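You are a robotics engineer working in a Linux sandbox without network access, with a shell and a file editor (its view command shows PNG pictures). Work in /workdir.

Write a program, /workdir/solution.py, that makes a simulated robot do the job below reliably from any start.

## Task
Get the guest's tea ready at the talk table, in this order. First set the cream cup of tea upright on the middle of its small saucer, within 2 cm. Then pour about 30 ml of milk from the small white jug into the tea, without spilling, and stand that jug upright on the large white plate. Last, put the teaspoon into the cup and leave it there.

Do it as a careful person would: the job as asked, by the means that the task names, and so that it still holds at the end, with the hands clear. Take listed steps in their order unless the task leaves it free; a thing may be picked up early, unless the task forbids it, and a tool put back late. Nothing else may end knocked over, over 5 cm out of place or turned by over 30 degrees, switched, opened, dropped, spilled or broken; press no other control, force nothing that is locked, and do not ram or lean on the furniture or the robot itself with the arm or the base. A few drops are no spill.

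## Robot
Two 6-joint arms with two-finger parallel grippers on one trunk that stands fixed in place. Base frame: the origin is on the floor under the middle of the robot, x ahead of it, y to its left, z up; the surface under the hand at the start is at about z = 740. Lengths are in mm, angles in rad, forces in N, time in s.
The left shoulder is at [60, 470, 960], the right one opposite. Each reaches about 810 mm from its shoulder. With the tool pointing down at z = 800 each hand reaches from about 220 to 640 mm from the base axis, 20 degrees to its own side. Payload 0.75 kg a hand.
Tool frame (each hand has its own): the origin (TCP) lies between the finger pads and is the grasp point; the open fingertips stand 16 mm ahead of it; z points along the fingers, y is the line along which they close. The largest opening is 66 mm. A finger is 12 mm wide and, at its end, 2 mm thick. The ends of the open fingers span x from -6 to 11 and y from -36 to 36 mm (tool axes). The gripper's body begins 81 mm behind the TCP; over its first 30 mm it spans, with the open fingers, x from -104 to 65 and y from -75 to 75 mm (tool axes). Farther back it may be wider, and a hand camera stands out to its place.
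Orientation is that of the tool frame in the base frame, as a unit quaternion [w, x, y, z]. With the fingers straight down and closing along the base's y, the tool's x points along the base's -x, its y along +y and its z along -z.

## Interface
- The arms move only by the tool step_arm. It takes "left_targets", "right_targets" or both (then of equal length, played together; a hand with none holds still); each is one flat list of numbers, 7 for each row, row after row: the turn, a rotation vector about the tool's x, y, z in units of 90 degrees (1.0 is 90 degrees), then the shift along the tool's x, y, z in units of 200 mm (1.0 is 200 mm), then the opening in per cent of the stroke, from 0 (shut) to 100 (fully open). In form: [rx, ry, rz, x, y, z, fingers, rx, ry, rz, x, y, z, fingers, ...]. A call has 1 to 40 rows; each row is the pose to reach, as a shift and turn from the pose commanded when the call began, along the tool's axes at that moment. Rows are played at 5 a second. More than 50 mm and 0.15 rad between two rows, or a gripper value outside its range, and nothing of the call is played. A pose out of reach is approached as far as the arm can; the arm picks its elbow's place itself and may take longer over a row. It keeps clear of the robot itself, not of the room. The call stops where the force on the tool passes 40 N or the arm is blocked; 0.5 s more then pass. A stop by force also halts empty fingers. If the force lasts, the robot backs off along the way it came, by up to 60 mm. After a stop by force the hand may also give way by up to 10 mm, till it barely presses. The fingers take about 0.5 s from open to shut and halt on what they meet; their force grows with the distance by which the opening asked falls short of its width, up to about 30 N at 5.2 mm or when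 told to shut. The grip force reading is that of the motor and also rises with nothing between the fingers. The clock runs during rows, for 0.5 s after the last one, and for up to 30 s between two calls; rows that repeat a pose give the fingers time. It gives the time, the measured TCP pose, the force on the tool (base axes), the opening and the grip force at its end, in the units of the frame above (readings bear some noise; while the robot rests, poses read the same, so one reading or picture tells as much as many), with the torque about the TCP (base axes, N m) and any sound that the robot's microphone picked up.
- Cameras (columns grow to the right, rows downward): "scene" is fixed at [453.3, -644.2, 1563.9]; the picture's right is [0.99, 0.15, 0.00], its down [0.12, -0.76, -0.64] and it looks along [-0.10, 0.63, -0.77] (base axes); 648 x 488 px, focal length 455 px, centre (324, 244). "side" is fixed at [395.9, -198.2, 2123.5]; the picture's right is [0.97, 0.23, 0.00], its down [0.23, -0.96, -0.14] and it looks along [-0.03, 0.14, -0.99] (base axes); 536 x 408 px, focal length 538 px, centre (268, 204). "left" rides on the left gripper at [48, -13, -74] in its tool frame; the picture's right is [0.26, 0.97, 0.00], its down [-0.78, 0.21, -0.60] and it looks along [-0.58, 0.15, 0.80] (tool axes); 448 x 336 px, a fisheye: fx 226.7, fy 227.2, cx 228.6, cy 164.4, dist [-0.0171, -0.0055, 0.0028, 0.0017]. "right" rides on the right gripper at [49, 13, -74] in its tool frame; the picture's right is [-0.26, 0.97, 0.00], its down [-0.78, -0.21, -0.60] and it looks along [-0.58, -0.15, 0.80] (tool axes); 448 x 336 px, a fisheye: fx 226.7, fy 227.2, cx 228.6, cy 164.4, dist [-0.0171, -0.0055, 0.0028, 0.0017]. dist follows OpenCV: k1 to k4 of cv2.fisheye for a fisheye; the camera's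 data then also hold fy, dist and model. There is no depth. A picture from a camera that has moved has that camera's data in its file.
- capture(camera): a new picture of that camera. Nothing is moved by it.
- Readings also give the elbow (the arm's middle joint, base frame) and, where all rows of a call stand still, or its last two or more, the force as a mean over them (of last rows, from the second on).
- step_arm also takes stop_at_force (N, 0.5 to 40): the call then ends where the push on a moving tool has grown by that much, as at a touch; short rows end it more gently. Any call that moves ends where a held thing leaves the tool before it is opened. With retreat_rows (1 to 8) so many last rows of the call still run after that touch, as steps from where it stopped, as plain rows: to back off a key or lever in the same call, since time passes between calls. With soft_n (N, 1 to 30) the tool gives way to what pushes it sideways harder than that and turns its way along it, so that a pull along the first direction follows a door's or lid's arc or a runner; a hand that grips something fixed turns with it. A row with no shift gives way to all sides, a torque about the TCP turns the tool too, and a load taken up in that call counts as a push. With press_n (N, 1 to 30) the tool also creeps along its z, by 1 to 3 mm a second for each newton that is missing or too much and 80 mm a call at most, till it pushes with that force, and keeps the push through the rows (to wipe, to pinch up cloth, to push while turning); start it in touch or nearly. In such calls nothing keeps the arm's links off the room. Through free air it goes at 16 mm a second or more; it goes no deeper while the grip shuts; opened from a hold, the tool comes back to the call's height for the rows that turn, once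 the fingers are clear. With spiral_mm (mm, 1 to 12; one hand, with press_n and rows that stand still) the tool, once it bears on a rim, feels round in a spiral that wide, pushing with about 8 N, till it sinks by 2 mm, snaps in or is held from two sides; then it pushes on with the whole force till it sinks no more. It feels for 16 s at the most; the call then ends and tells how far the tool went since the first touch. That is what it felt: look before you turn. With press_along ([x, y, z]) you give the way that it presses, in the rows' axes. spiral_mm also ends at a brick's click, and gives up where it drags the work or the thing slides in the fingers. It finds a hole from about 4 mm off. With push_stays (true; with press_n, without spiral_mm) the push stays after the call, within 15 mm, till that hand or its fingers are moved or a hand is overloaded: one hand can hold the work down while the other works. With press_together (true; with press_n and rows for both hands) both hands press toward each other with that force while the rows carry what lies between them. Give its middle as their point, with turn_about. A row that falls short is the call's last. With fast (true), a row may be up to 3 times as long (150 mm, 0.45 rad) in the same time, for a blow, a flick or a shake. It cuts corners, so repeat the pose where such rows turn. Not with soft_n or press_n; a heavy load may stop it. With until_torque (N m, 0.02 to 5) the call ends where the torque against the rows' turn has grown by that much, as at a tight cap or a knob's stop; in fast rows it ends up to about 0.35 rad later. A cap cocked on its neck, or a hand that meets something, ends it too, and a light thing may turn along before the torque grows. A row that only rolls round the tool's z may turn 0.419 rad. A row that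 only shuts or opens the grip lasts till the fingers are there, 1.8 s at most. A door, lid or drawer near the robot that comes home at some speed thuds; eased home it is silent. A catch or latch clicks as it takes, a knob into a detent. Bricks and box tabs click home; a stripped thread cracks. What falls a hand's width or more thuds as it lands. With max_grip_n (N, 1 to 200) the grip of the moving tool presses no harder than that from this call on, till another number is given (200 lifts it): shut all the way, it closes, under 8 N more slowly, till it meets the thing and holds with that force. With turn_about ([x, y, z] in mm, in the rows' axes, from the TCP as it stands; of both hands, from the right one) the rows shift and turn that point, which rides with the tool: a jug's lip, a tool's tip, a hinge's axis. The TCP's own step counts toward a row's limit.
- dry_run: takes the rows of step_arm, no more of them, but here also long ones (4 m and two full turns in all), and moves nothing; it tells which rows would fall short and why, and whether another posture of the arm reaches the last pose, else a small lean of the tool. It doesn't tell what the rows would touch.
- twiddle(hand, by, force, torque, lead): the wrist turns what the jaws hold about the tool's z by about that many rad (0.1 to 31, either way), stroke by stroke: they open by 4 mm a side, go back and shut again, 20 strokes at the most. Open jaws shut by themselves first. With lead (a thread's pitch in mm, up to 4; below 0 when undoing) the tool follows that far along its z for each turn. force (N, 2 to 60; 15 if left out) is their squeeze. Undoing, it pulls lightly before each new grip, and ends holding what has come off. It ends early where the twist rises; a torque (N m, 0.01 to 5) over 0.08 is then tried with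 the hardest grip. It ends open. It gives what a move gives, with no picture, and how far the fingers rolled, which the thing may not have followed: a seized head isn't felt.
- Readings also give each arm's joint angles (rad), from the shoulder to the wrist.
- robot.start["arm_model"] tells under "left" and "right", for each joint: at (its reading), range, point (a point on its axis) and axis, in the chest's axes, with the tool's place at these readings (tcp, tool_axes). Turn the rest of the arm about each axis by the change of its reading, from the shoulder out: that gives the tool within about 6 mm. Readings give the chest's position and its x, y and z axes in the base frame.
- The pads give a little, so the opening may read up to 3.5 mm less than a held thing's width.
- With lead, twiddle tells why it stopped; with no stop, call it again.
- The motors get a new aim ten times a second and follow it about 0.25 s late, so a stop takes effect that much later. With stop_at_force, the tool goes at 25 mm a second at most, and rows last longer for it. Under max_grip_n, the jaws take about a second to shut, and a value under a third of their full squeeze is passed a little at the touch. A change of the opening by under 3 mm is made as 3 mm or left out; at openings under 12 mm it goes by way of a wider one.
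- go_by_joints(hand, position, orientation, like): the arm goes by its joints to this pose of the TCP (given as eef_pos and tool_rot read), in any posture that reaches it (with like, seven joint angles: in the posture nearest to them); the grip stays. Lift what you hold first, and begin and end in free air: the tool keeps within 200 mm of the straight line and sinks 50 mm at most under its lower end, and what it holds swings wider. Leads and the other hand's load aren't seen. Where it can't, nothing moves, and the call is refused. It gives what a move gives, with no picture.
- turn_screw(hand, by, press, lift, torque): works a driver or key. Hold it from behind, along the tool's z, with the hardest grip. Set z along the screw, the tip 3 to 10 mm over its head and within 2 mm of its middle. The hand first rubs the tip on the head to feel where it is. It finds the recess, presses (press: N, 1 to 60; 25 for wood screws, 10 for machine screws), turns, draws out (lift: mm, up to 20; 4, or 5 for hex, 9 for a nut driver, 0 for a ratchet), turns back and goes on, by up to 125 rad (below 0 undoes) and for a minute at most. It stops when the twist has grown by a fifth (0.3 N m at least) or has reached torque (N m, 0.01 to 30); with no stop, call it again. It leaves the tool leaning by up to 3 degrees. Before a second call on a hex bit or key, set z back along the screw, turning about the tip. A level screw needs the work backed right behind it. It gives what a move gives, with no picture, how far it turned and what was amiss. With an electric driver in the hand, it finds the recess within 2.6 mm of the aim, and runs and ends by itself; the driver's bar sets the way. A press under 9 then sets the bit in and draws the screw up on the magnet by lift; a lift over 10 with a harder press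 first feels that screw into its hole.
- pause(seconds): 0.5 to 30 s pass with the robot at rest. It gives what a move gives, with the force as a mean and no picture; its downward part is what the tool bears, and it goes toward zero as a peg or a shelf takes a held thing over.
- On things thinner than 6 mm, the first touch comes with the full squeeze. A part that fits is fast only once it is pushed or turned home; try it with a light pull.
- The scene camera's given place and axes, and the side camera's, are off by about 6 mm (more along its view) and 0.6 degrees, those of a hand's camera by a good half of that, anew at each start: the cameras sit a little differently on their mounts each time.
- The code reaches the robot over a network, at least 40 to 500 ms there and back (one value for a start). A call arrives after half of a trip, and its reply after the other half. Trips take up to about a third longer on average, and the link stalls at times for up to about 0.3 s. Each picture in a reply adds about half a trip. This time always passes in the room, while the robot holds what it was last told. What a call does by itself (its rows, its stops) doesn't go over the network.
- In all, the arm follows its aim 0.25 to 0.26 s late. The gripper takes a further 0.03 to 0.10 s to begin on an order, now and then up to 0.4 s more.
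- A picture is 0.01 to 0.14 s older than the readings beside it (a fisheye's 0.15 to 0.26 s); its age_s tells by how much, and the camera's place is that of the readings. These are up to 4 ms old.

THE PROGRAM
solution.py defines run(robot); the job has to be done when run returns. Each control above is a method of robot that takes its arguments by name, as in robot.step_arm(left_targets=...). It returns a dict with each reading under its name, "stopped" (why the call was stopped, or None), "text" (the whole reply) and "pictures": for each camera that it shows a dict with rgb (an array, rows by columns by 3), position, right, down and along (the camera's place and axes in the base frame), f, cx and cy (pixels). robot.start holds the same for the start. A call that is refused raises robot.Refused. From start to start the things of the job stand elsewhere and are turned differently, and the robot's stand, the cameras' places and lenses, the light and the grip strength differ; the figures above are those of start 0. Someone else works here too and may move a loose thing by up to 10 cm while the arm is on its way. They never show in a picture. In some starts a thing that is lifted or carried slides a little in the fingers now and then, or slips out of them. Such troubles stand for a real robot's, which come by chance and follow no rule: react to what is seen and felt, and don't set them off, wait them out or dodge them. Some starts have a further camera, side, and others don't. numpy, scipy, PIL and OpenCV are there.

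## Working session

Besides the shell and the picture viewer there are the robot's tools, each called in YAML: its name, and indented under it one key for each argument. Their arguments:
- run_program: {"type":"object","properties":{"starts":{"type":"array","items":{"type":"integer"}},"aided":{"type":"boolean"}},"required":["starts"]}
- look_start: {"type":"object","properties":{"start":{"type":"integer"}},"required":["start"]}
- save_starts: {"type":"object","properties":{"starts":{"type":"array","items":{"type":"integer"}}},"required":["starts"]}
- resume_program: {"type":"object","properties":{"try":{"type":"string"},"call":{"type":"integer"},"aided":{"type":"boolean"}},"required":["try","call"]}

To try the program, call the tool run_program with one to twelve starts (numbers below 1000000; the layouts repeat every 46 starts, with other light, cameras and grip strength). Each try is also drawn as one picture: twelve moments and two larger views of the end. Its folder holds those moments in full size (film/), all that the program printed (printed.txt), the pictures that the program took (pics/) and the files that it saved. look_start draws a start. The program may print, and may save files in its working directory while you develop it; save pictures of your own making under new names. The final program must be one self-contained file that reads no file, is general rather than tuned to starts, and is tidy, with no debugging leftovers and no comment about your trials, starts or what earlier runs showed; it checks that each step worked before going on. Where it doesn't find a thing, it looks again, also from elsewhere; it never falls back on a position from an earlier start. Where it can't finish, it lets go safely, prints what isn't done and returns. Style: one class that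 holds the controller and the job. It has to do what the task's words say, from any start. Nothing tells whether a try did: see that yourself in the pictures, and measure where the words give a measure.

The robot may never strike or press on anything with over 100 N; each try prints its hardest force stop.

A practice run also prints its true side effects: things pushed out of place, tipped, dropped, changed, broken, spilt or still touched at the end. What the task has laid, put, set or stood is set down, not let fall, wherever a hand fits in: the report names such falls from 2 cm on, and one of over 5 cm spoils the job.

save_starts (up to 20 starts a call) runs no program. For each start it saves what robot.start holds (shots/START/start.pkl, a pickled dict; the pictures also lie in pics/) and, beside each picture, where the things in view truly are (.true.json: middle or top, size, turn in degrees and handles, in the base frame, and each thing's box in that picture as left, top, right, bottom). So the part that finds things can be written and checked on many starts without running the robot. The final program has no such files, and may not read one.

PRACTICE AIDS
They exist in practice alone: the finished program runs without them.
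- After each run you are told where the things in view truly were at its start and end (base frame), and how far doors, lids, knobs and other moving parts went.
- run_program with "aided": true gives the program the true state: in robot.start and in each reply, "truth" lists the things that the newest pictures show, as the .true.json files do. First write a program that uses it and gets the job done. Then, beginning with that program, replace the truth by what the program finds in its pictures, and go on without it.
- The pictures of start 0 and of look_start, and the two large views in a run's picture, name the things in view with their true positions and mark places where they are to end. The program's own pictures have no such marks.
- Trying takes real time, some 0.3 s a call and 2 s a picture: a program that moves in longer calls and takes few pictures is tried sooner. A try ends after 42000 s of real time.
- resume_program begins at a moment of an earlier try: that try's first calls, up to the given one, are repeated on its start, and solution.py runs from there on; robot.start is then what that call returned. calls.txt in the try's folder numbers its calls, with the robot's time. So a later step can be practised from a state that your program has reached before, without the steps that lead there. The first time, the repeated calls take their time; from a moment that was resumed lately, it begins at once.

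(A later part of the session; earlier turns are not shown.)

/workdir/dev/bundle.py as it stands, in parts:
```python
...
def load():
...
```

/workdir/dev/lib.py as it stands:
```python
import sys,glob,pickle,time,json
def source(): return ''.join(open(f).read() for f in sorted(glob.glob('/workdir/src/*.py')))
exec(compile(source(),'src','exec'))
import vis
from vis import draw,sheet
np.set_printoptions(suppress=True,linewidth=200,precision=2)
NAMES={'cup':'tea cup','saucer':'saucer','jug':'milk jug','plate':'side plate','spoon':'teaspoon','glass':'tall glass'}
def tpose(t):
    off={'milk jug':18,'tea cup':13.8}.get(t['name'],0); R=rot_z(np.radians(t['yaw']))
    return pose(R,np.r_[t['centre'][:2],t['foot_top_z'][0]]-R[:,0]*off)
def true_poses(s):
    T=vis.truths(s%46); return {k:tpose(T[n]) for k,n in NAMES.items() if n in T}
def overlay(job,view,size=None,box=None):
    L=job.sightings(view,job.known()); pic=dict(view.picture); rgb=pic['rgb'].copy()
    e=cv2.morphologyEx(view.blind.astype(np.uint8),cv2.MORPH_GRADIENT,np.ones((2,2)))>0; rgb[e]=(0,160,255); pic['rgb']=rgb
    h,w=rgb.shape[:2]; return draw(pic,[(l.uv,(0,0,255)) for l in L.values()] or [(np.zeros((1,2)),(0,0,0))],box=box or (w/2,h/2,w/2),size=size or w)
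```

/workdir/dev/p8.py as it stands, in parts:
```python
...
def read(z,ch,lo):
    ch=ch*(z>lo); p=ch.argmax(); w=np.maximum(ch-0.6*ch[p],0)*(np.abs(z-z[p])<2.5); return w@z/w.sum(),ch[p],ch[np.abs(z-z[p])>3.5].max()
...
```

```bash
cd /workdir; cp -r src old/src_035; awk '$1>=262' runs/035_start94/trace.txt | cut -c1-210 | head -90
```

```text
266 right set_down cup57 sau56 jug47 pla50 spo55 gla25 | jug [ 389.1 -242.1  795.9] y74 t0.5 | d[ 3.1 -3.1 -0.1] y75 t0 w66.0
269 scene confirm cup63 sau50 jug58 pla80 spo72 gla79 | jug [ 388.9 -242.   795.9] y74 t0.4 | d[ 2.9 -3.  -0.1] y75 t0 
269 PICK spoon left sector180 az0 pitch90 xz-0.0 risk0
273 left confirm cup62 sau55 jug55 pla67 spo45 | spoon [292.6  -5.1 747. ] y-75 t0.0 | d[ 6.6 -2.1 -0. ] y-75 t0 w65.8
280 left confirm cup54 sau55 jug44 pla69 spo2 | spoon [292.7  -5.  747. ] y-75 t0.0 | d[-39.3  49.   -0. ] y-75 t13 w24.0
280 FOUND ['left'] [0.48] spoon [338.7 -56.4 747. ] y-74 t0.0 | d[ 6.7 -2.4 -0. ] y-75 t13
282 scene confirm cup73 sau51 jug58 pla80 spo43 gla79 | spoon [338.7 -56.2 747. ] y-74 t0.0 | d[ 6.7 -2.2 -0. ] y-75 t13 
282 HITCH the spoon is not where it was seen
288 scene confirm cup64 sau50 jug61 pla80 spo49 gla79 | spoon [338.7 -56.3 747. ] y-74 t0.0 | d[ 6.7 -2.3 -0. ] y-75 t13 
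288 PICK spoon right sector180 az180 pitch90 xz-0.0 risk0
292 right confirm cup48 sau60 spo47 | spoon [338.8 -56.4 747. ] y-74 t0.0 | d[ 6.8 -2.4 -0. ] y-75 t13 w66.0
299 right confirm cup48 sau61 spo43 | spoon [338.9 -56.3 747. ] y-74 t0.0 | d[ 6.9 -2.3 -0. ] y-75 t13 w24.2
302 right pick cup49 sau83 spo31 | spoon [339.  -56.2 747. ] y-74 t0.0 | d[ 7.  -2.2 -0. ] y-75 t13 w24.2
308 right check_hold cup55 sau64 spo42 | spoon [341.6 -54.2 768.8] y-74 t0.8 | d[ 6.6 -2.2 -0.2] y-76 t13 w6.2
310 scene confirm cup73 sau50 jug69 pla79 spo40 gla80 | spoon [341.8 -53.6 769.6] y-74 t0.8 | d[ 6.8 -1.6 -0.4] y-76 t13 
310 CARRY spoon [450.8  42.1 889.7] risk0
311 STOP stopped in row 10 (right hand): the held thing left the tool; the commanded pose is now the measured one
311 HITCH the right arm stopped: stopped in row 10 (right hand): the held thing left the tool; the commanded pose is now the measured one
318 scene confirm cup64 sau51 jug60 pla80 spo4 gla80 | spoon [395.2 -86.  749. ] y-76 t0.0 | d[ 67.2 -61.    1. ] y-60 t176 
318 FOUND ['scene'] [0.5] spoon [337.6 -23.8 749. ] y121 t0.0 | d[9.6 1.2 1. ] y-60 t176
320 side confirm cup59 sau19 jug65 pla84 spo21 gla63 | spoon [337.6 -23.8 749. ] y121 t0.0 | d[9.6 1.2 1. ] y-60 t176 
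320 FOUND ['side'] [0.63] spoon [333.3 -25.2 749. ] y-60 t0.0 | d[ 5.3 -0.2  1. ] y-60 t176
322 VANTAGE ('right', array([333.3, -25.2, 742. ]), 0.7853981633974483) True
324 right confirm cup52 sau61 jug54 pla64 spo11 | spoon [333.2 -25.2 749. ] y-60 t0.0 | d[ 5.2 -0.2  1. ] y-60 t176 w65.5
324 FORGET spoon [333.2 -25.2 749. ] y-60 t0.0 | d[ 5.2 -0.2  1. ] y-60 t176
326 scene seek cup63 sau50 jug69 pla80 gla80 |  
328 side seek cup59 sau19 jug65 pla85 gla63 |  
328 FOUND ['right', 'scene', 'side'] [0.26, 0.16, 0.64] spoon [333.  -25.5 747. ] y-61 t0.0 | d[ 5.  -0.5 -1. ] y-60 t176
332 VANTAGE ('right', array([333. , -25.5, 740. ]), 1.1344640137963142) True
334 right confirm cup47 sau52 jug39 pla75 spo15 gla17 | spoon [333.  -25.5 747. ] y-61 t0.0 | d[ 5.  -0.5 -1. ] y-60 t176 w65.5
334 FORGET spoon [333.  -25.5 747. ] y-61 t0.0 | d[ 5.  -0.5 -1. ] y-60 t176
336 scene seek cup66 sau49 jug60 pla77 gla80 |  
338 side seek cup51 sau18 jug62 pla84 gla62 |  
338 FOUND ['right', 'scene', 'side'] [0.17, 0.5, 0.0] spoon [336.2 -24.5 747. ] y120 t0.0 | d[ 8.2  0.5 -1. ] y-60 t176
341 VANTAGE ('right', array([336.2, -24.5, 740. ]), 0.9599310885968813) True
343 right confirm cup51 sau57 jug62 pla57 spo15 | spoon [336.2 -24.5 747. ] y120 t0.0 | d[ 8.2  0.5 -1. ] y-60 t176 w65.5
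343 FORGET spoon [336.2 -24.5 747. ] y120 t0.0 | d[ 8.2  0.5 -1. ] y-60 t176
345 scene seek cup62 sau50 jug66 pla77 gla80 |  
347 side seek cup58 sau19 jug67 pla84 gla63 |  
347 FOUND ['right', 'scene', 'side'] [0.11, 0.48, 0.23] spoon [336.1 -24.4 747. ] y121 t0.0 | d[ 8.1  0.6 -1. ] y-60 t176
351 VANTAGE ('right', array([336.1, -24.4, 740. ]), 0.7853981633974483) True
353 right confirm cup55 sau61 jug56 pla64 spo10 | spoon [336.1 -24.4 747. ] y121 t0.0 | d[ 8.1  0.6 -1. ] y-60 t176 w65.5
353 FORGET spoon [336.1 -24.4 747. ] y121 t0.0 | d[ 8.1  0.6 -1. ] y-60 t176
355 scene seek cup63 sau50 jug70 pla79 gla80 |  
357 side seek cup58 sau19 jug66 pla85 gla63 |  
357 FOUND ['right', 'scene', 'side'] [0.3, 0.52, 0.2] spoon [335.3 -23.2 747. ] y121 t0.0 | d[ 7.3  1.8 -1. ] y-60 t176
360 VANTAGE ('right', array([335.3, -23.2, 740. ]), 1.1344640137963142) True
362 right confirm cup50 sau55 jug44 pla76 spo16 gla18 | spoon [335.3 -23.2 747. ] y121 t0.0 | d[ 7.3  1.8 -1. ] y-60 t176 w65.5
362 FORGET spoon [335.3 -23.2 747. ] y121 t0.0 | d[ 7.3  1.8 -1. ] y-60 t176
364 scene seek cup66 sau49 jug60 pla77 gla80 |  
366 side seek cup51 sau18 jug64 pla84 gla63 |  
366 FOUND ['right', 'scene', 'side'] [0.46, 0.22, 0.0] spoon [331.  -29.2 747. ] y-61 t0.0 | d[ 3.  -4.2 -1. ] y-60 t176
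370 VANTAGE ('right', array([331. , -29.2, 740. ]), 0.9599310885968813) True
372 right confirm cup48 sau59 jug56 pla54 spo24 gla26 | spoon [331.  -29.2 747. ] y-61 t0.0 | d[ 3.  -4.2 -1. ] y-60 t176 w65.5
372 FORGET spoon [331.  -29.2 747. ] y-61 t0.0 | d[ 3.  -4.2 -1. ] y-60 t176
374 scene seek cup63 sau50 jug65 pla74 gla81 |  
376 side seek cup58 sau19 jug67 pla83 gla63 |  
376 FOUND ['right', 'scene', 'side'] [0.45, 0.23, 0.22] spoon [316.3   6.8 747. ] y113 t0.0 | d[-11.7  31.8  -1. ] y-60 t176
380 VANTAGE ('left', array([316.3,   6.8, 740. ]), 0.7853981633974483) True
382 left confirm cup56 sau62 jug48 pla59 spo10 gla34 | spoon [316.5   6.7 747. ] y113 t0.0 | d[-11.5  31.7  -1. ] y-60 t176 w66.0
382 FORGET spoon [316.5   6.7 747. ] y113 t0.0 | d[-11.5  31.7  -1. ] y-60 t176
384 scene seek cup64 sau51 jug59 pla81 gla80 |  
386 side seek cup58 sau18 jug65 pla84 gla62 |  
386 FOUND ['left', 'scene', 'side'] [0.08, 0.34, 0.45] spoon [308.2  18.1 747. ] y119 t0.0 | d[-19.8  43.1  -1. ] y-60 t176
390 VANTAGE ('left', array([308.2,  18.1, 740. ]), 1.1344640137963142) True
392 left confirm cup44 sau57 jug50 pla73 spo20 gla30 | spoon [308.2  18.1 747. ] y119 t0.0 | d[-19.8  43.1  -1. ] y-60 t176 w66.0
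392 FORGET spoon [308.2  18.1 747. ] y119 t0.0 | d[-19.8  43.1  -1. ] y-60 t176
394 scene seek cup71 sau51 jug60 pla81 gla80 |  
396 side seek cup57 sau19 jug65 pla84 gla62 |  
396 FOUND ['left', 'scene', 'side'] [0.17, 0.46, 0.34] spoon [311.8   6.2 747. ] y124 t0.0 | d[-16.2  31.2  -1. ] y-60 t176
```

View /workdir/runs/035_start94/film.png

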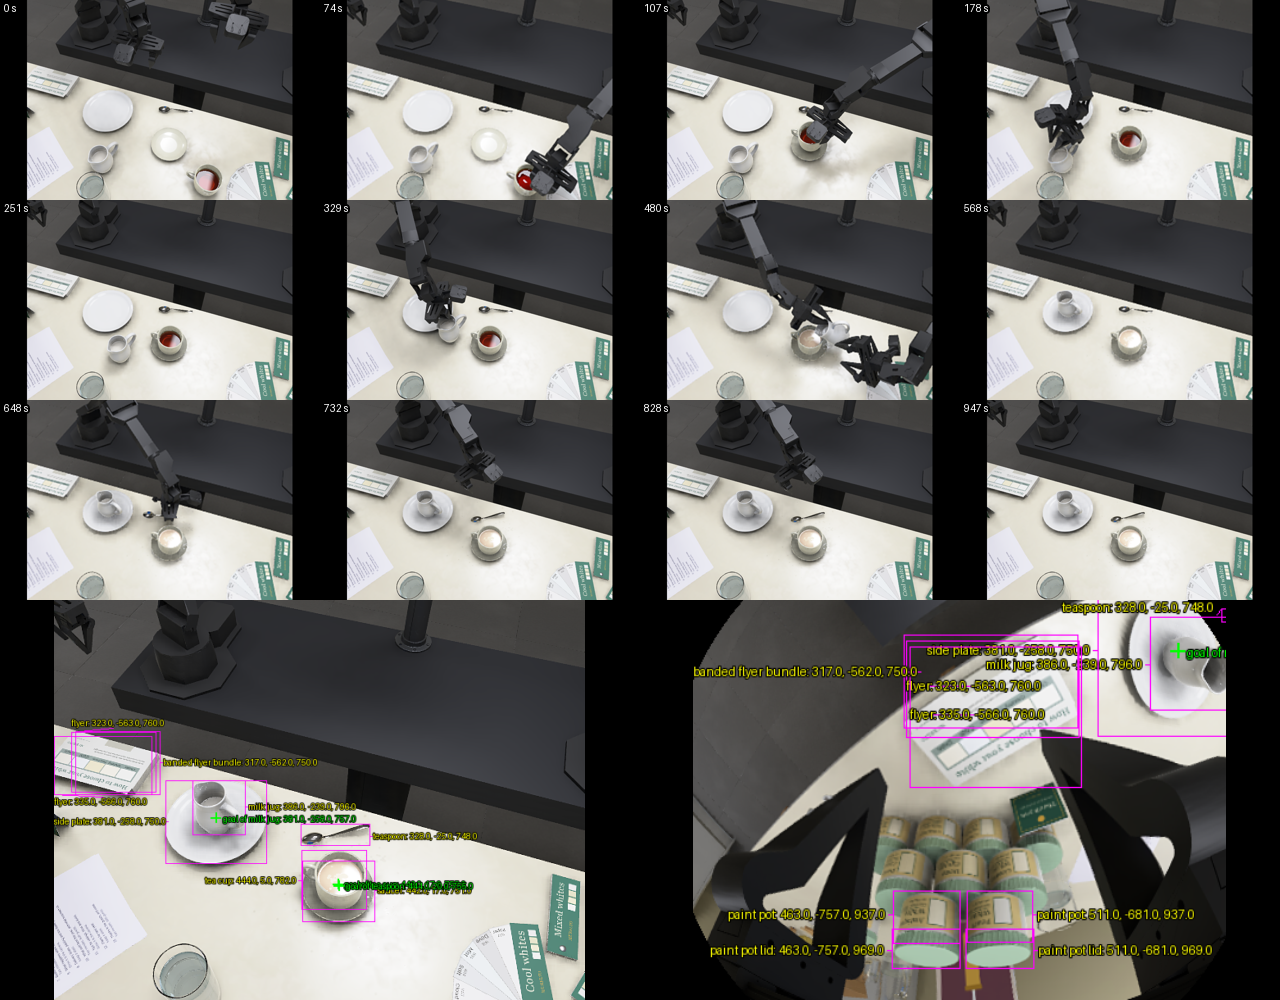

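```bash
cd /workdir; grep -n TEA runs/035_start95/trace.txt | cut -c1-150;  awk '$1>=205 && $1<335' runs/035_start95/trace.txt | cut -c1-210 | head -90
```

```text
48:137 TEA 44.68 ml0.0 tilt34.1 far250 el44 t310.9
51:148 TEA 44.45 ml-1.1 tilt40.9 far248 el43 t335.0
54:157 TEA 44.86 ml0.8 tilt44.8 far247 el43 t354.1
57:166 TEA 53.43 ml41.1 tilt52.6 far246 el43 t372.7
205 right check_hold cup63 sau50 jug54 pla54 spo59 | jug [ 359.1 -235.   796.6] y-15 t0.5 | d[1.1 2.  0.6] y-16 t0 w3.8
210 right set_down jug62 pla62 spo61 gla26 | jug [ 359.  -235.   796.1] y-16 t0.4 | d[1.  2.  0.1] y-16 t0 w65.8
213 scene confirm cup67 sau54 jug71 pla85 spo76 gla81 | jug [ 359.1 -235.   796. ] y-16 t0.4 | d[ 1.1  2.  -0. ] y-16 t0 
213 PICK spoon right sector180 az0 pitch80 xz-0.2 risk0
217 right confirm cup55 sau56 jug54 pla82 spo5 gla45 | spoon [341.4  -0.4 746.9] y8 t0.0 | d[  -7.6 -100.4   -0.1] y-5 t13 w65.8
217 FOUND ['right'] [0.55] spoon [347.4  94.5 746.9] y-10 t0.0 | d[-1.6 -5.5 -0.1] y-5 t13
219 scene confirm cup70 sau55 jug72 pla84 spo17 gla81 | spoon [347.4  94.4 746.9] y-10 t0.0 | d[-1.6 -5.6 -0.1] y-5 t13 
219 FOUND ['scene'] [0.63] spoon [348.3 102.3 746.9] y-3 t0.0 | d[-0.7  2.3 -0.1] y-5 t13
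219 HITCH the spoon is not where it was seen
223 scene confirm cup63 sau55 jug71 pla85 spo63 gla80 | spoon [348.3 102.3 746.9] y-3 t0.0 | d[-0.7  2.3 -0.1] y-5 t13 
223 PICK spoon left sector180 az-0 pitch80 xz0.2 risk0
227 left confirm sau62 pla65 spo41 | spoon [348.6 102.1 746.9] y-3 t0.0 | d[-0.4  2.1 -0.1] y-5 t13 w65.9
227 FOUND ['left'] [0.59] spoon [356.7 102.1 746.9] y-2 t0.0 | d[ 7.7  2.1 -0.1] y-5 t13
233 left confirm pla69 spo61 | spoon [356.3 102.2 746.9] y-2 t0.0 | d[ 7.3  2.2 -0.1] y-5 t13 w24.2
236 left pick spo64 | spoon [356.1 102.2 746.9] y-2 t0.0 | d[ 7.1  2.2 -0.1] y-5 t13 w24.2
238 STOP stopped in row 10 (left hand): the held thing left the tool; the commanded pose is now the measured one
238 HITCH the left arm stopped: stopped in row 10 (left hand): the held thing left the tool; the commanded pose is now the measured one
245 scene confirm cup62 sau55 jug71 pla84 spo61 gla81 | spoon [346.   93.7 749.4] y-5 t1.1 | d[2.  0.7 2.4] y-4 t18 
245 PICK spoon left sector180 az-0 pitch80 xz0.2 risk0
249 left confirm pla81 spo54 | spoon [344.3  94.3 748.1] y-5 t3.1 | d[0.3 1.3 1.1] y-4 t18 w65.6
255 left confirm spo63 | spoon [344.6  94.1 748.9] y-5 t4.0 | d[0.6 1.1 1.9] y-4 t18 w23.8
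261 left pick spo65 | spoon [344.7  94.1 749. ] y-5 t5.2 | d[0.7 1.1 2. ] y-4 t18 w23.8
262 STOP stopped in row 3 (left hand): the held thing left the tool; the commanded pose is now the measured one
262 HITCH the left arm stopped: stopped in row 3 (left hand): the held thing left the tool; the commanded pose is now the measured one
268 scene confirm cup63 sau55 jug71 pla85 spo34 gla81 | spoon [344.7  94.1 749. ] y-5 t5.2 | d[-1.3  0.1  2. ] y-3 t13 
268 FOUND ['scene'] [0.62] spoon [347.2  95.3 749. ] y-1 t0.0 | d[1.2 1.3 2. ] y-3 t13
268 PICK spoon left sector180 az-0 pitch80 xz0.2 risk0
273 left confirm sau62 pla72 spo47 | spoon [346.5  95.4 749. ] y-1 t0.0 | d[0.5 1.4 2. ] y-3 t13 w65.8
280 left confirm pla62 spo55 | spoon [346.5  95.4 749.1] y-1 t0.0 | d[0.5 1.4 2.1] y-3 t13 w23.7
284 left pick spo69 | spoon [346.6  95.3 749.1] y-1 t0.0 | d[0.6 1.3 2.1] y-3 t13 w23.7
289 left check_hold pla67 spo71 | spoon [347.4  93.2 773.2] y-1 t0.5 | d[-0.6  1.2  2.2] y-4 t13 w6.4
291 scene confirm cup62 sau55 jug71 pla85 spo51 gla80 | spoon [347.6  93.  772.9] y-1 t0.5 | d[-0.4  1.   1.9] y-4 t13 
291 CARRY spoon [501.3 -18.3 899.2] risk0
295 left check_hold cup69 sau66 jug51 pla33 spo71 | spoon [435.7 143.9 784.9] y21 t15.7 | d[-0.3  2.9  1.9] y18 t21 w6.4
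299 left check_hold cup65 sau67 spo42 gla44 | spoon [499.2 165.3 815.4] y43 t31.8 | d[-0.8  3.3  2.4] y39 t37 w6.2
306 left check_hold cup67 sau55 spo46 gla35 | spoon [528.8 138.7 846.7] y65 t46.9 | d[-1.2  4.7  1.7] y60 t51 w6.2
314 left check_hold cup51 sau6 jug59 pla72 spo44 gla38 | spoon [519.3  65.9 876.4] y90 t62.3 | d[-1.7  4.9  1.4] y81 t66 w6.1
315 STOP stopped in row 20 (left hand): the held thing left the tool; the commanded pose is now the measured one
315 HITCH the left arm stopped: stopped in row 20 (left hand): the held thing left the tool; the commanded pose is now the measured one
322 scene confirm cup62 sau56 jug70 pla85 spo12 gla81 | spoon [500.7 -18.3 749. ] y104 t0.0 | d[ 16.7   6.7 -53. ] y64 t47 
324 side confirm cup73 sau21 jug62 pla83 spo5 gla71 | spoon [500.7 -18.3 749. ] y104 t0.0 | d[ 16.7   6.7 -53. ] y64 t47 
326 VANTAGE ('right', array([500.7, -18.3, 742. ]), 0.7853981633974483) True
328 right confirm cup62 sau59 spo7 | spoon [500.7 -18.3 749. ] y104 t0.0 | d[ 16.7   6.7 -53. ] y64 t47 w65.8
328 FORGET spoon [500.7 -18.3 749. ] y104 t0.0 | d[ 16.7   6.7 -53. ] y64 t47
330 scene seek cup63 sau56 jug71 pla85 gla81 |  
332 side seek cup70 sau21 jug51 pla76 gla71 |  
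```

View /workdir/runs/035_start95/film.png

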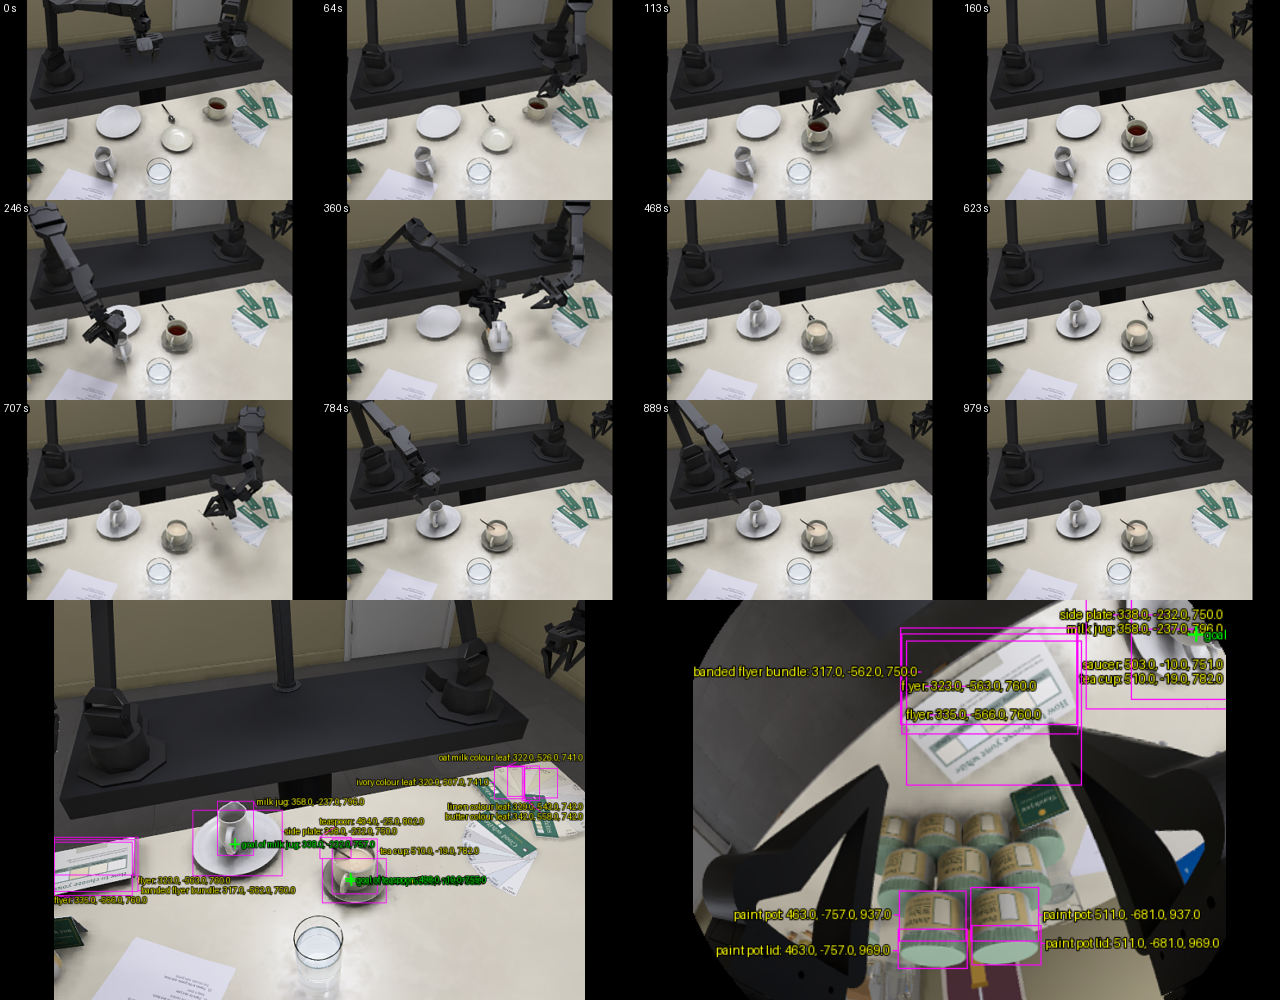

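```bash
cd /workdir; export OMP_NUM_THREADS=1; cat dev/st.py; cat > dev/q1.py <<'EOF'
import pickle,sys,glob,re,numpy as np
np.set_printoptions(suppress=True,precision=1,linewidth=200)
for run in sorted(sum([glob.glob(f'/workdir/runs/{p}*') for p in sys.argv[1:]],[])):
    try: tr=open(run+'/trace.txt').read().split('\n')
    except: continue
    picks=[(int(l.split()[0]),l) for l in tr if ' PICK spoon' in l]
    if not picks: continue
    L=pickle.load(open(run+'/log.pkl','rb'))
    truth=None; T={}
    for i,e in enumerate(L):
        for t in e['r'].get('truth') or []:
            if t['name']=='teaspoon': truth=t
        T[i]=truth
    for k,(c,l) in enumerate(picks):
        hand=l.split()[3]; end=picks[k+1][0] if k+1<len(picks) else len(L)
        shut=[i for i in range(c+1,end) if L[i]['call']=='step_arm' and L[i]['args'].get(hand+'_targets') and L[i]['args'][hand+'_targets'][6]==0]
        if not shut: continue
        ws=[L[i]['r'][hand+'_grip_width'] for i in shut]
        stop=[(i-shut[0],L[i]['r']['stopped'][:18]) for i in shut if L[i]['r']['stopped']]
        e=L[shut[0]]['r']
        print(run.split('/')[-1],shut[0],' '.join(l.split()[3:8]),'F',e[hand+'_finger_force'],'Fz',e[hand+'_contact_force'][2],'w',ws[:3],ws[-2:],stop)
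    del L
EOF
python3 dev/q1.py 02[1-9] 03 2>&1 | cut -c1-200
```

```text
from lib import *
def state(run,call):
    L=pickle.load(open(f'/workdir/runs/{run}/log.pkl','rb')); j=TeaService(Record(start=L[0]['r']))
    for e in L[:call+1]:
        if 'left_eef_pos' in e['r']: j.reading=e['r']
        if 'belief' in e: j.believe(e['belief'])
    for h in HANDS: j.arms[h].load=sum(GRASPS[n].mass for n in j.held_by(h))
    return j,L
021_start1 199 right sector180 az0 pitch90 xz-0.0 F 33.3 Fz 4.3 w [6.5, 6.5, 6.5] [6.5, 6.5] []
021_start16 228 left sector180 az0 pitch80 xz-0.2 F 32.2 Fz 6.7 w [6.8, 6.8, 6.8] [6.8, 6.8] []
021_start20 182 left sector180 az0 pitch90 xz0.0 F 26.1 Fz 5.1 w [6.6, 6.6, 6.6] [6.6, 6.6] []
021_start34 314 left sector180 az0 pitch80 xz0.2 F 24.9 Fz 6.5 w [6.8, 6.8, 6.8] [6.8, 6.5] []
021_start7 331 right sector180 az0 pitch90 xz0.0 F 32.5 Fz 2.0 w [6.8, 6.8, 6.8] [6.8, 0.0] [(7, 'stopped in row 8 (')]
021_start7 364 right sector180 az0 pitch90 xz-0.0 F 33.1 Fz 6.5 w [6.8, 0.0] [6.8, 0.0] [(1, 'stopped in row 9 (')]
021_start7 392 right sector180 az180 pitch80 xz-0.2 F 32.7 Fz 4.9 w [6.6, 6.6, 6.6] [6.6, 6.6] []
021_start7 449 right sector180 az0 pitch90 xz-0.0 F 33.5 Fz 3.4 w [6.6, 0.0] [6.6, 0.0] [(1, 'stopped in row 7 (')]
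021_start7 480 right sector180 az0 pitch90 xz-0.0 F 32.7 Fz 1.9 w [6.6, 6.6, 6.6] [6.6, 6.6] []
021_start9 261 left sector180 az180 pitch70 xz-0.3 F 32.6 Fz 4.3 w [6.3, 6.3, 6.3] [6.3, 6.3] []
026_start11 336 left sector180 az0 pitch80 xz0.2 F 32.8 Fz 4.6 w [6.8, 6.5, 6.5] [6.5, 6.5] []
026_start14 200 right sector180 az0 pitch80 xz0.2 F 31.2 Fz 6.1 w [6.6, 6.6, 6.6] [1.5, 1.5] []
026_start3 216 right sector180 az0 pitch80 xz-0.2 F 22.8 Fz 6.4 w [7.0, 7.0, 7.0] [7.0, 7.0] []
026_start8 297 right sector180 az0 pitch90 xz0.0 F 21.6 Fz 5.7 w [6.7, 0.0] [6.7, 0.0] [(1, 'stopped in row 8 (')]
026_start8 325 right sector180 az0 pitch90 xz-0.0 F 22.3 Fz -1.2 w [6.7, 6.7, 6.7] [6.7, 6.7] []
027_start10 407 right sector180 az180 pitch90 xz-0.0 F 32.7 Fz 6.6 w [6.7, 6.7, 6.7] [6.7, 6.7] []
027_start13 400 left sector180 az-0 pitch80 xz0.2 F 24.8 Fz 7.9 w [6.6, 6.6, 6.6] [6.6, 6.6] []
027_start2 345 left sector180 az0 pitch90 xz-0.0 F 32.6 Fz 4.8 w [6.5, 6.5, 6.5] [6.5, 6.5] []
027_start26 376 left sector180 az-0 pitch80 xz0.2 F 33.1 Fz 4.6 w [6.6, 6.6, 6.6] [6.6, 6.6] []
027_start6 227 right sector180 az180 pitch90 xz-0.0 F 33.2 Fz 4.6 w [6.5, 6.5, 6.5] [6.5, 6.5] []
030_start11 340 left sector180 az-0 pitch80 xz0.2 F 32.5 Fz 3.5 w [6.5, 6.5, 6.5] [6.5, 6.5] []
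030_start13 494 left sector180 az180 pitch90 xz-0.0 F 24.5 Fz 7.7 w [6.8, 6.8, 6.8] [6.8, 6.5] []
030_start15 793 left sector180 az0 pitch80 xz-0.2 F 26.0 Fz 3.1 w [6.7, 6.7, 6.7] [1.6, 1.6] []
030_start2 264 left sector180 az0 pitch90 xz-0.0 F 32.8 Fz 6.7 w [6.5, 6.5, 6.5] [6.1, 6.1] []
030_start5 328 right sector180 az180 pitch90 xz-0.0 F 32.9 Fz 3.7 w [6.8, 6.8, 6.8] [6.8, 6.8] []
031_start63 282 right sector180 az180 pitch80 xz-0.2 F 33.1 Fz 3.9 w [6.7, 6.7, 6.7] [6.7, 6.7] []
031_start64 298 right sector180 az0 pitch90 xz-0.0 F 32.9 Fz 6.1 w [6.6, 6.6, 6.6] [6.6, 6.6] []
031_start65 431 left sector180 az-90 pitch80 xz-0.0 F 33.2 Fz 7.3 w [6.5, 6.5, 6.5] [6.5, 6.5] []
031_start67 302 right sector180 az180 pitch80 xz0.2 F 27.7 Fz 6.6 w [6.7, 6.7, 6.7] [6.7, 6.7] []
031_start68 459 left sector180 az180 pitch90 xz-0.0 F 20.2 Fz 3.9 w [6.9, 6.9, 6.9] [6.9, 6.9] []
031_start7 398 right sector180 az180 pitch90 xz-0.0 F 32.9 Fz 1.9 w [6.8, 6.8, 6.8] [6.6, 6.5] []
032_start69 262 left sector180 az0 pitch90 xz-0.0 F 33.1 Fz 7.3 w [6.7, 6.7, 6.7] [6.3, 6.3] []
032_start70 455 left sector180 az0 pitch90 xz-0.0 F 33.1 Fz 5.7 w [6.7, 6.7, 6.7] [6.7, 6.7] []
032_start71 280 right sector180 az0 pitch70 xz-0.3 F 32.9 Fz 3.7 w [6.8, 6.8, 6.8] [6.8, 0.0] [(7, 'stopped in row 6 (')]
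032_start71 311 right sector180 az180 pitch90 xz-0.0 F 32.5 Fz 6.0 w [6.8, 6.8, 6.8] [6.5, 6.5] []
032_start73 416 left sector180 az0 pitch90 xz-0.0 F 33.0 Fz 5.0 w [6.8, 6.8, 6.8] [6.8, 6.8] []
032_start74 293 right sector180 az45 pitch76 xz0.2 F 32.8 Fz 5.0 w [6.5, 6.5, 6.5] [6.2, 6.2] []
032_start75 301 right sector180 az180 pitch90 xz-0.0 F 32.9 Fz 6.3 w [6.6, 6.6, 6.6] [6.4, 6.4] []
033_start76 247 right sector180 az0 pitch90 xz-0.0 F 32.9 Fz 8.4 w [6.8, 6.8, 6.8] [6.8, 0.0] [(7, 'stopped in row 11 ')]
033_start76 276 right sector180 az180 pitch80 xz0.2 F 32.8 Fz 5.5 w [6.3, 6.3, 6.3] [1.5, 1.5] []
033_start77 382 right sector180 az-0 pitch80 xz0.2 F 23.9 Fz 8.6 w [6.8, 6.8, 6.8] [6.5, 6.3] []
033_start78 304 right sector180 az0 pitch80 xz-0.2 F 33.2 Fz 6.1 w [6.7, 6.7, 6.7] [6.7, 6.7] []
033_start79 254 right sector180 az180 pitch80 xz-0.2 F 31.8 Fz 4.4 w [6.5, 6.5, 6.5] [6.5, 6.5] []
033_start81 888 left sector180 az180 pitch90 xz-0.0 F 20.9 Fz 6.9 w [7.0, 7.0, 7.0] [7.0, 7.0] []
034_start104 441 left sector180 az0 pitch90 xz-0.0 F 30.0 Fz 3.3 w [6.9, 6.9, 6.9] [6.9, 6.6] []
034_start64 266 right sector180 az0 pitch90 xz-0.0 F 33.1 Fz 8.0 w [6.6, 6.6, 6.6] [6.6, 6.6] []
034_start72 391 left sector180 az-0 pitch80 xz0.2 F 33.4 Fz 6.1 w [6.8, 6.8, 6.8] [6.8, 0.0] [(7, 'stopped in row 12 ')]
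034_start72 423 left sector180 az0 pitch90 xz-0.0 F 33.2 Fz 4.0 w [6.8, 6.8, 6.8] [6.8, 6.5] []
034_start81 253 left sector180 az180 pitch90 xz-0.0 F 21.3 Fz 3.7 w [6.7, 6.7, 6.7] [6.7, 6.7] []
034_start93 281 right sector180 az0 pitch90 xz-0.0 F 32.4 Fz 7.1 w [6.7, 6.7, 6.7] [6.7, 0.0] [(11, 'stopped in row 8 (')]
034_start93 318 right sector180 az-0 pitch80 xz0.2 F 33.1 Fz 3.0 w [6.7, 6.7, 6.7] [6.5, 6.3] []
034_start96 470 left sector180 az0 pitch90 xz-0.0 F 26.6 Fz 3.9 w [6.7, 6.7, 6.7] [6.7, 6.7] []
035_start100 414 right sector180 az0 pitch90 xz-0.0 F 33.6 Fz 2.2 w [6.8, 6.8, 6.8] [6.8, 6.8] []
035_start94 303 right sector180 az180 pitch90 xz-0.0 F 32.9 Fz 7.0 w [6.2, 6.2, 6.2] [6.2, 0.0] [(8, 'stopped in row 10 ')]
035_start95 237 left sector180 az-0 pitch80 xz0.2 F 32.8 Fz 7.3 w [5.9, 0.0] [5.9, 0.0] [(1, 'stopped in row 10 ')]
035_start95 262 left sector180 az-0 pitch80 xz0.2 F 25.9 Fz 0.8 w [0.0, 0.0] [0.0, 0.0] [(0, 'stopped in row 3 (')]
035_start95 285 left sector180 az-0 pitch80 xz0.2 F 32.2 Fz 8.0 w [6.4, 6.4, 6.4] [6.1, 0.0] [(30, 'stopped in row 20 ')]
035_start97 413 right sector180 az180 pitch90 xz-0.0 F 33.4 Fz 3.8 w [6.6, 6.6, 6.6] [6.6, 6.6] []
035_start98 275 right sector180 az180 pitch90 xz-0.0 F 32.8 Fz 2.8 w [6.6, 6.6, 6.6] [6.6, 6.6] []
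035_start99 504 right sector180 az180 pitch90 xz-0.0 F 32.9 Fz 6.4 w [6.7, 6.7, 6.7] [6.7, 6.7] []
```

```bash
cd /workdir; for r in runs/03[0-5]_*; do echo "$(basename $r): $(grep ' TEA ' $r/trace.txt | awk '{printf "%s@%s ", substr($4,3), substr($5,5)}') $(grep 'PICK jug' $r/trace.txt | tail -1 | cut -d' ' -f4-8)"; done
```

```text
030_start11: 0.0@33.9 1.9@40.7 11.5@46.0 24.5@48.8 27.2@49.1  right sector52 az-30 pitch70 xz-0.3
030_start13: 0.0@32.1 0.2@44.0 7.0@46.2 19.9@46.5 30.0@50.8  right sector92 az10 pitch70 xz-0.3
030_start15: 0.0@33.8 -0.1@41.4 5.0@45.5 17.1@48.7 27.9@51.0  right sector-93 az-15 pitch55 xz-0.6
030_start2: 0.0@34.1 0.4@45.2 -0.6@46.0 10.6@51.0 23.2@53.2 28.5@54.1  right sector32 az-50 pitch70 xz-0.3
030_start5: 0.0@34.6 -0.7@41.8 -0.7@46.8 12.6@50.9 22.9@53.3 31.6@54.5  right sector39 az-40 pitch60 xz-0.5
030_start7: 0.0@33.5  right sector28 az-50 pitch55 xz-0.6
031_start63: 0.0@34.1 0.9@41.8 0.6@45.7 0.5@50.1 18.6@53.3 28.5@55.9  right sector-46 az40 pitch80 xz-0.2
031_start64: 0.0@35.3 0.7@41.9 -0.6@46.6 -1.3@50.5 17.4@52.1 33.6@56.8  right sector52 az130 pitch55 xz-0.6
031_start65: 0.0@33.5 0.9@40.9 9.5@46.1 23.3@48.9 29.0@49.3  right sector28 az-50 pitch55 xz-0.6
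031_start67: 0.0@34.1 -0.4@41.0 -0.6@45.9 -0.1@50.0 8.7@54.0 29.9@58.0  right sector-29 az50 pitch60 xz-0.5
031_start68: 0.0@33.7 1.7@41.1 2.8@45.8 4.0@50.2 20.0@53.0 27.3@54.8  right sector-38 az40 pitch55 xz-0.6
031_start7: 0.0@34.5 0.1@41.8 0.7@45.4 1.1@50.0 12.3@54.8 28.8@57.1  right sector28 az-50 pitch55 xz-0.6
032_start69: 0.0@33.3 1.1@41.9 0.8@45.7 3.9@49.0 13.8@52.5 26.6@55.3 32.4@55.4  right sector-36 az50 pitch80 xz-0.2
032_start70: 0.0@33.5 -0.6@41.0 -1.0@44.9 -0.1@49.1 19.6@53.2 29.8@54.6  right sector38 az-40 pitch55 xz-0.6
032_start71: 0.0@34.8 -0.4@41.8 -1.6@45.3 -1.8@50.0 18.0@54.4 23.2@55.9 26.9@56.8 32.2@57.4  right sector-32 az50 pitch70 xz-0.3
032_start73: 0.0@34.5 -3.0@41.4 -3.7@46.9 -3.3@51.5 13.9@55.7 23.4@56.9 27.3@58.1  right sector-117 az165 pitch55 xz-0.6
032_start74: 0.0@34.0 -0.8@40.2 -1.2@45.0 16.0@49.6 29.4@51.9  right sector52 az-30 pitch70 xz-0.3
032_start75: 0.0@33.8 0.1@42.4 -0.1@46.6 4.4@50.2 16.4@53.3 28.9@55.3  right sector-56 az30 pitch80 xz-0.2
033_start72: 0.0@33.4 1.4@41.1 3.8@45.1 17.0@48.6 26.4@50.3 30.5@50.6  right sector62 az140 pitch55 xz-0.6
033_start76: 0.0@34.1 -0.7@42.1 1.1@46.1 11.6@50.5 24.0@52.6 30.5@53.7  right sector-56 az30 pitch80 xz-0.2
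033_start77: 0.0@32.7 1.3@38.8 0.8@42.6 16.5@47.4 20.8@49.6 28.2@50.1  right sector-29 az50 pitch60 xz-0.5
033_start78: 0.0@34.3 2.7@42.6 2.5@46.5 2.0@50.0 14.7@54.1 26.0@56.1 33.7@56.5  right sector56 az-30 pitch80 xz-0.2
033_start79: 0.0@33.2 -0.6@40.8 1.7@44.9 6.6@49.3 23.7@52.4 30.8@53.2  right sector-29 az50 pitch60 xz-0.5
033_start81: 0.0@33.6 1.0@38.9 1.0@42.2 0.5@46.8 12.8@36.2 16.1@35.8 15.4@34.3 15.3@34.4 17.6@34.4 15.3@47.1 15.3@49.1 15.2@34.8 17.1@47.9 17.5@48.4 18.2@50.0 21.3@52.1 24.3@53.5 30.7@54.0  right sector-29 az50 pitch60 xz-0.5
034_start104: 0.0@34.7 2.3@41.5 1.1@45.8 1.9@49.8 6.1@53.9 23.0@57.3 28.5@58.3  right sector77 az0 pitch50 xz-0.6
034_start64: 0.0@35.4 1.5@41.8 2.1@46.1 0.5@49.5 12.7@53.9 23.2@55.4 30.7@53.8  right sector52 az130 pitch55 xz-0.6
034_start72: 0.0@34.0 -0.8@41.3 -2.5@45.2 22.8@50.5 29.3@50.6  right sector69 az-10 pitch60 xz-0.5
034_start81: 0.0@32.8 -0.6@38.3 -2.1@42.8 -2.1@47.4 6.2@51.3 23.2@55.3 27.8@55.7  right sector-29 az50 pitch60 xz-0.5
034_start93: 0.0@33.7 -0.0@41.7 0.5@46.0 11.7@50.3 22.4@53.0 31.4@53.9  right sector27 az-50 pitch50 xz-0.6
034_start96: 0.0@34.3 -1.2@41.3 -1.5@45.6 14.0@49.1 25.1@51.1 28.7@51.7  right sector-29 az50 pitch60 xz-0.5
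035_start100: 0.0@33.7 -0.1@41.6 0.4@46.0 2.9@50.1 19.4@54.5 29.8@55.0  right sector-42 az40 pitch70 xz-0.3
035_start94: 0.0@35.0 -0.2@43.8 5.2@48.2 23.7@51.8 30.6@53.0  right sector42 az-40 pitch70 xz-0.3
035_start95: 0.0@34.1 -1.1@40.9 0.8@44.8 41.1@52.6  right sector-52 az30 pitch70 xz-0.3
035_start97: 0.0@35.9 0.5@41.8 -1.0@46.4 2.1@51.3 26.2@55.3 31.0@55.7  right sector38 az-40 pitch55 xz-0.6
035_start98: 0.0@34.5 0.1@42.6 9.9@46.9 22.5@49.7 26.5@50.2 29.0@51.0  right sector60 az-30 pitch90 xz-0.0
035_start99: 0.0@35.5 -1.9@34.6 -1.9@44.5 -1.9@49.0 -0.5@52.8 13.5@56.6 25.2@58.8 27.4@59.6  right sector37 az-40 pitch50 xz-0.6
```

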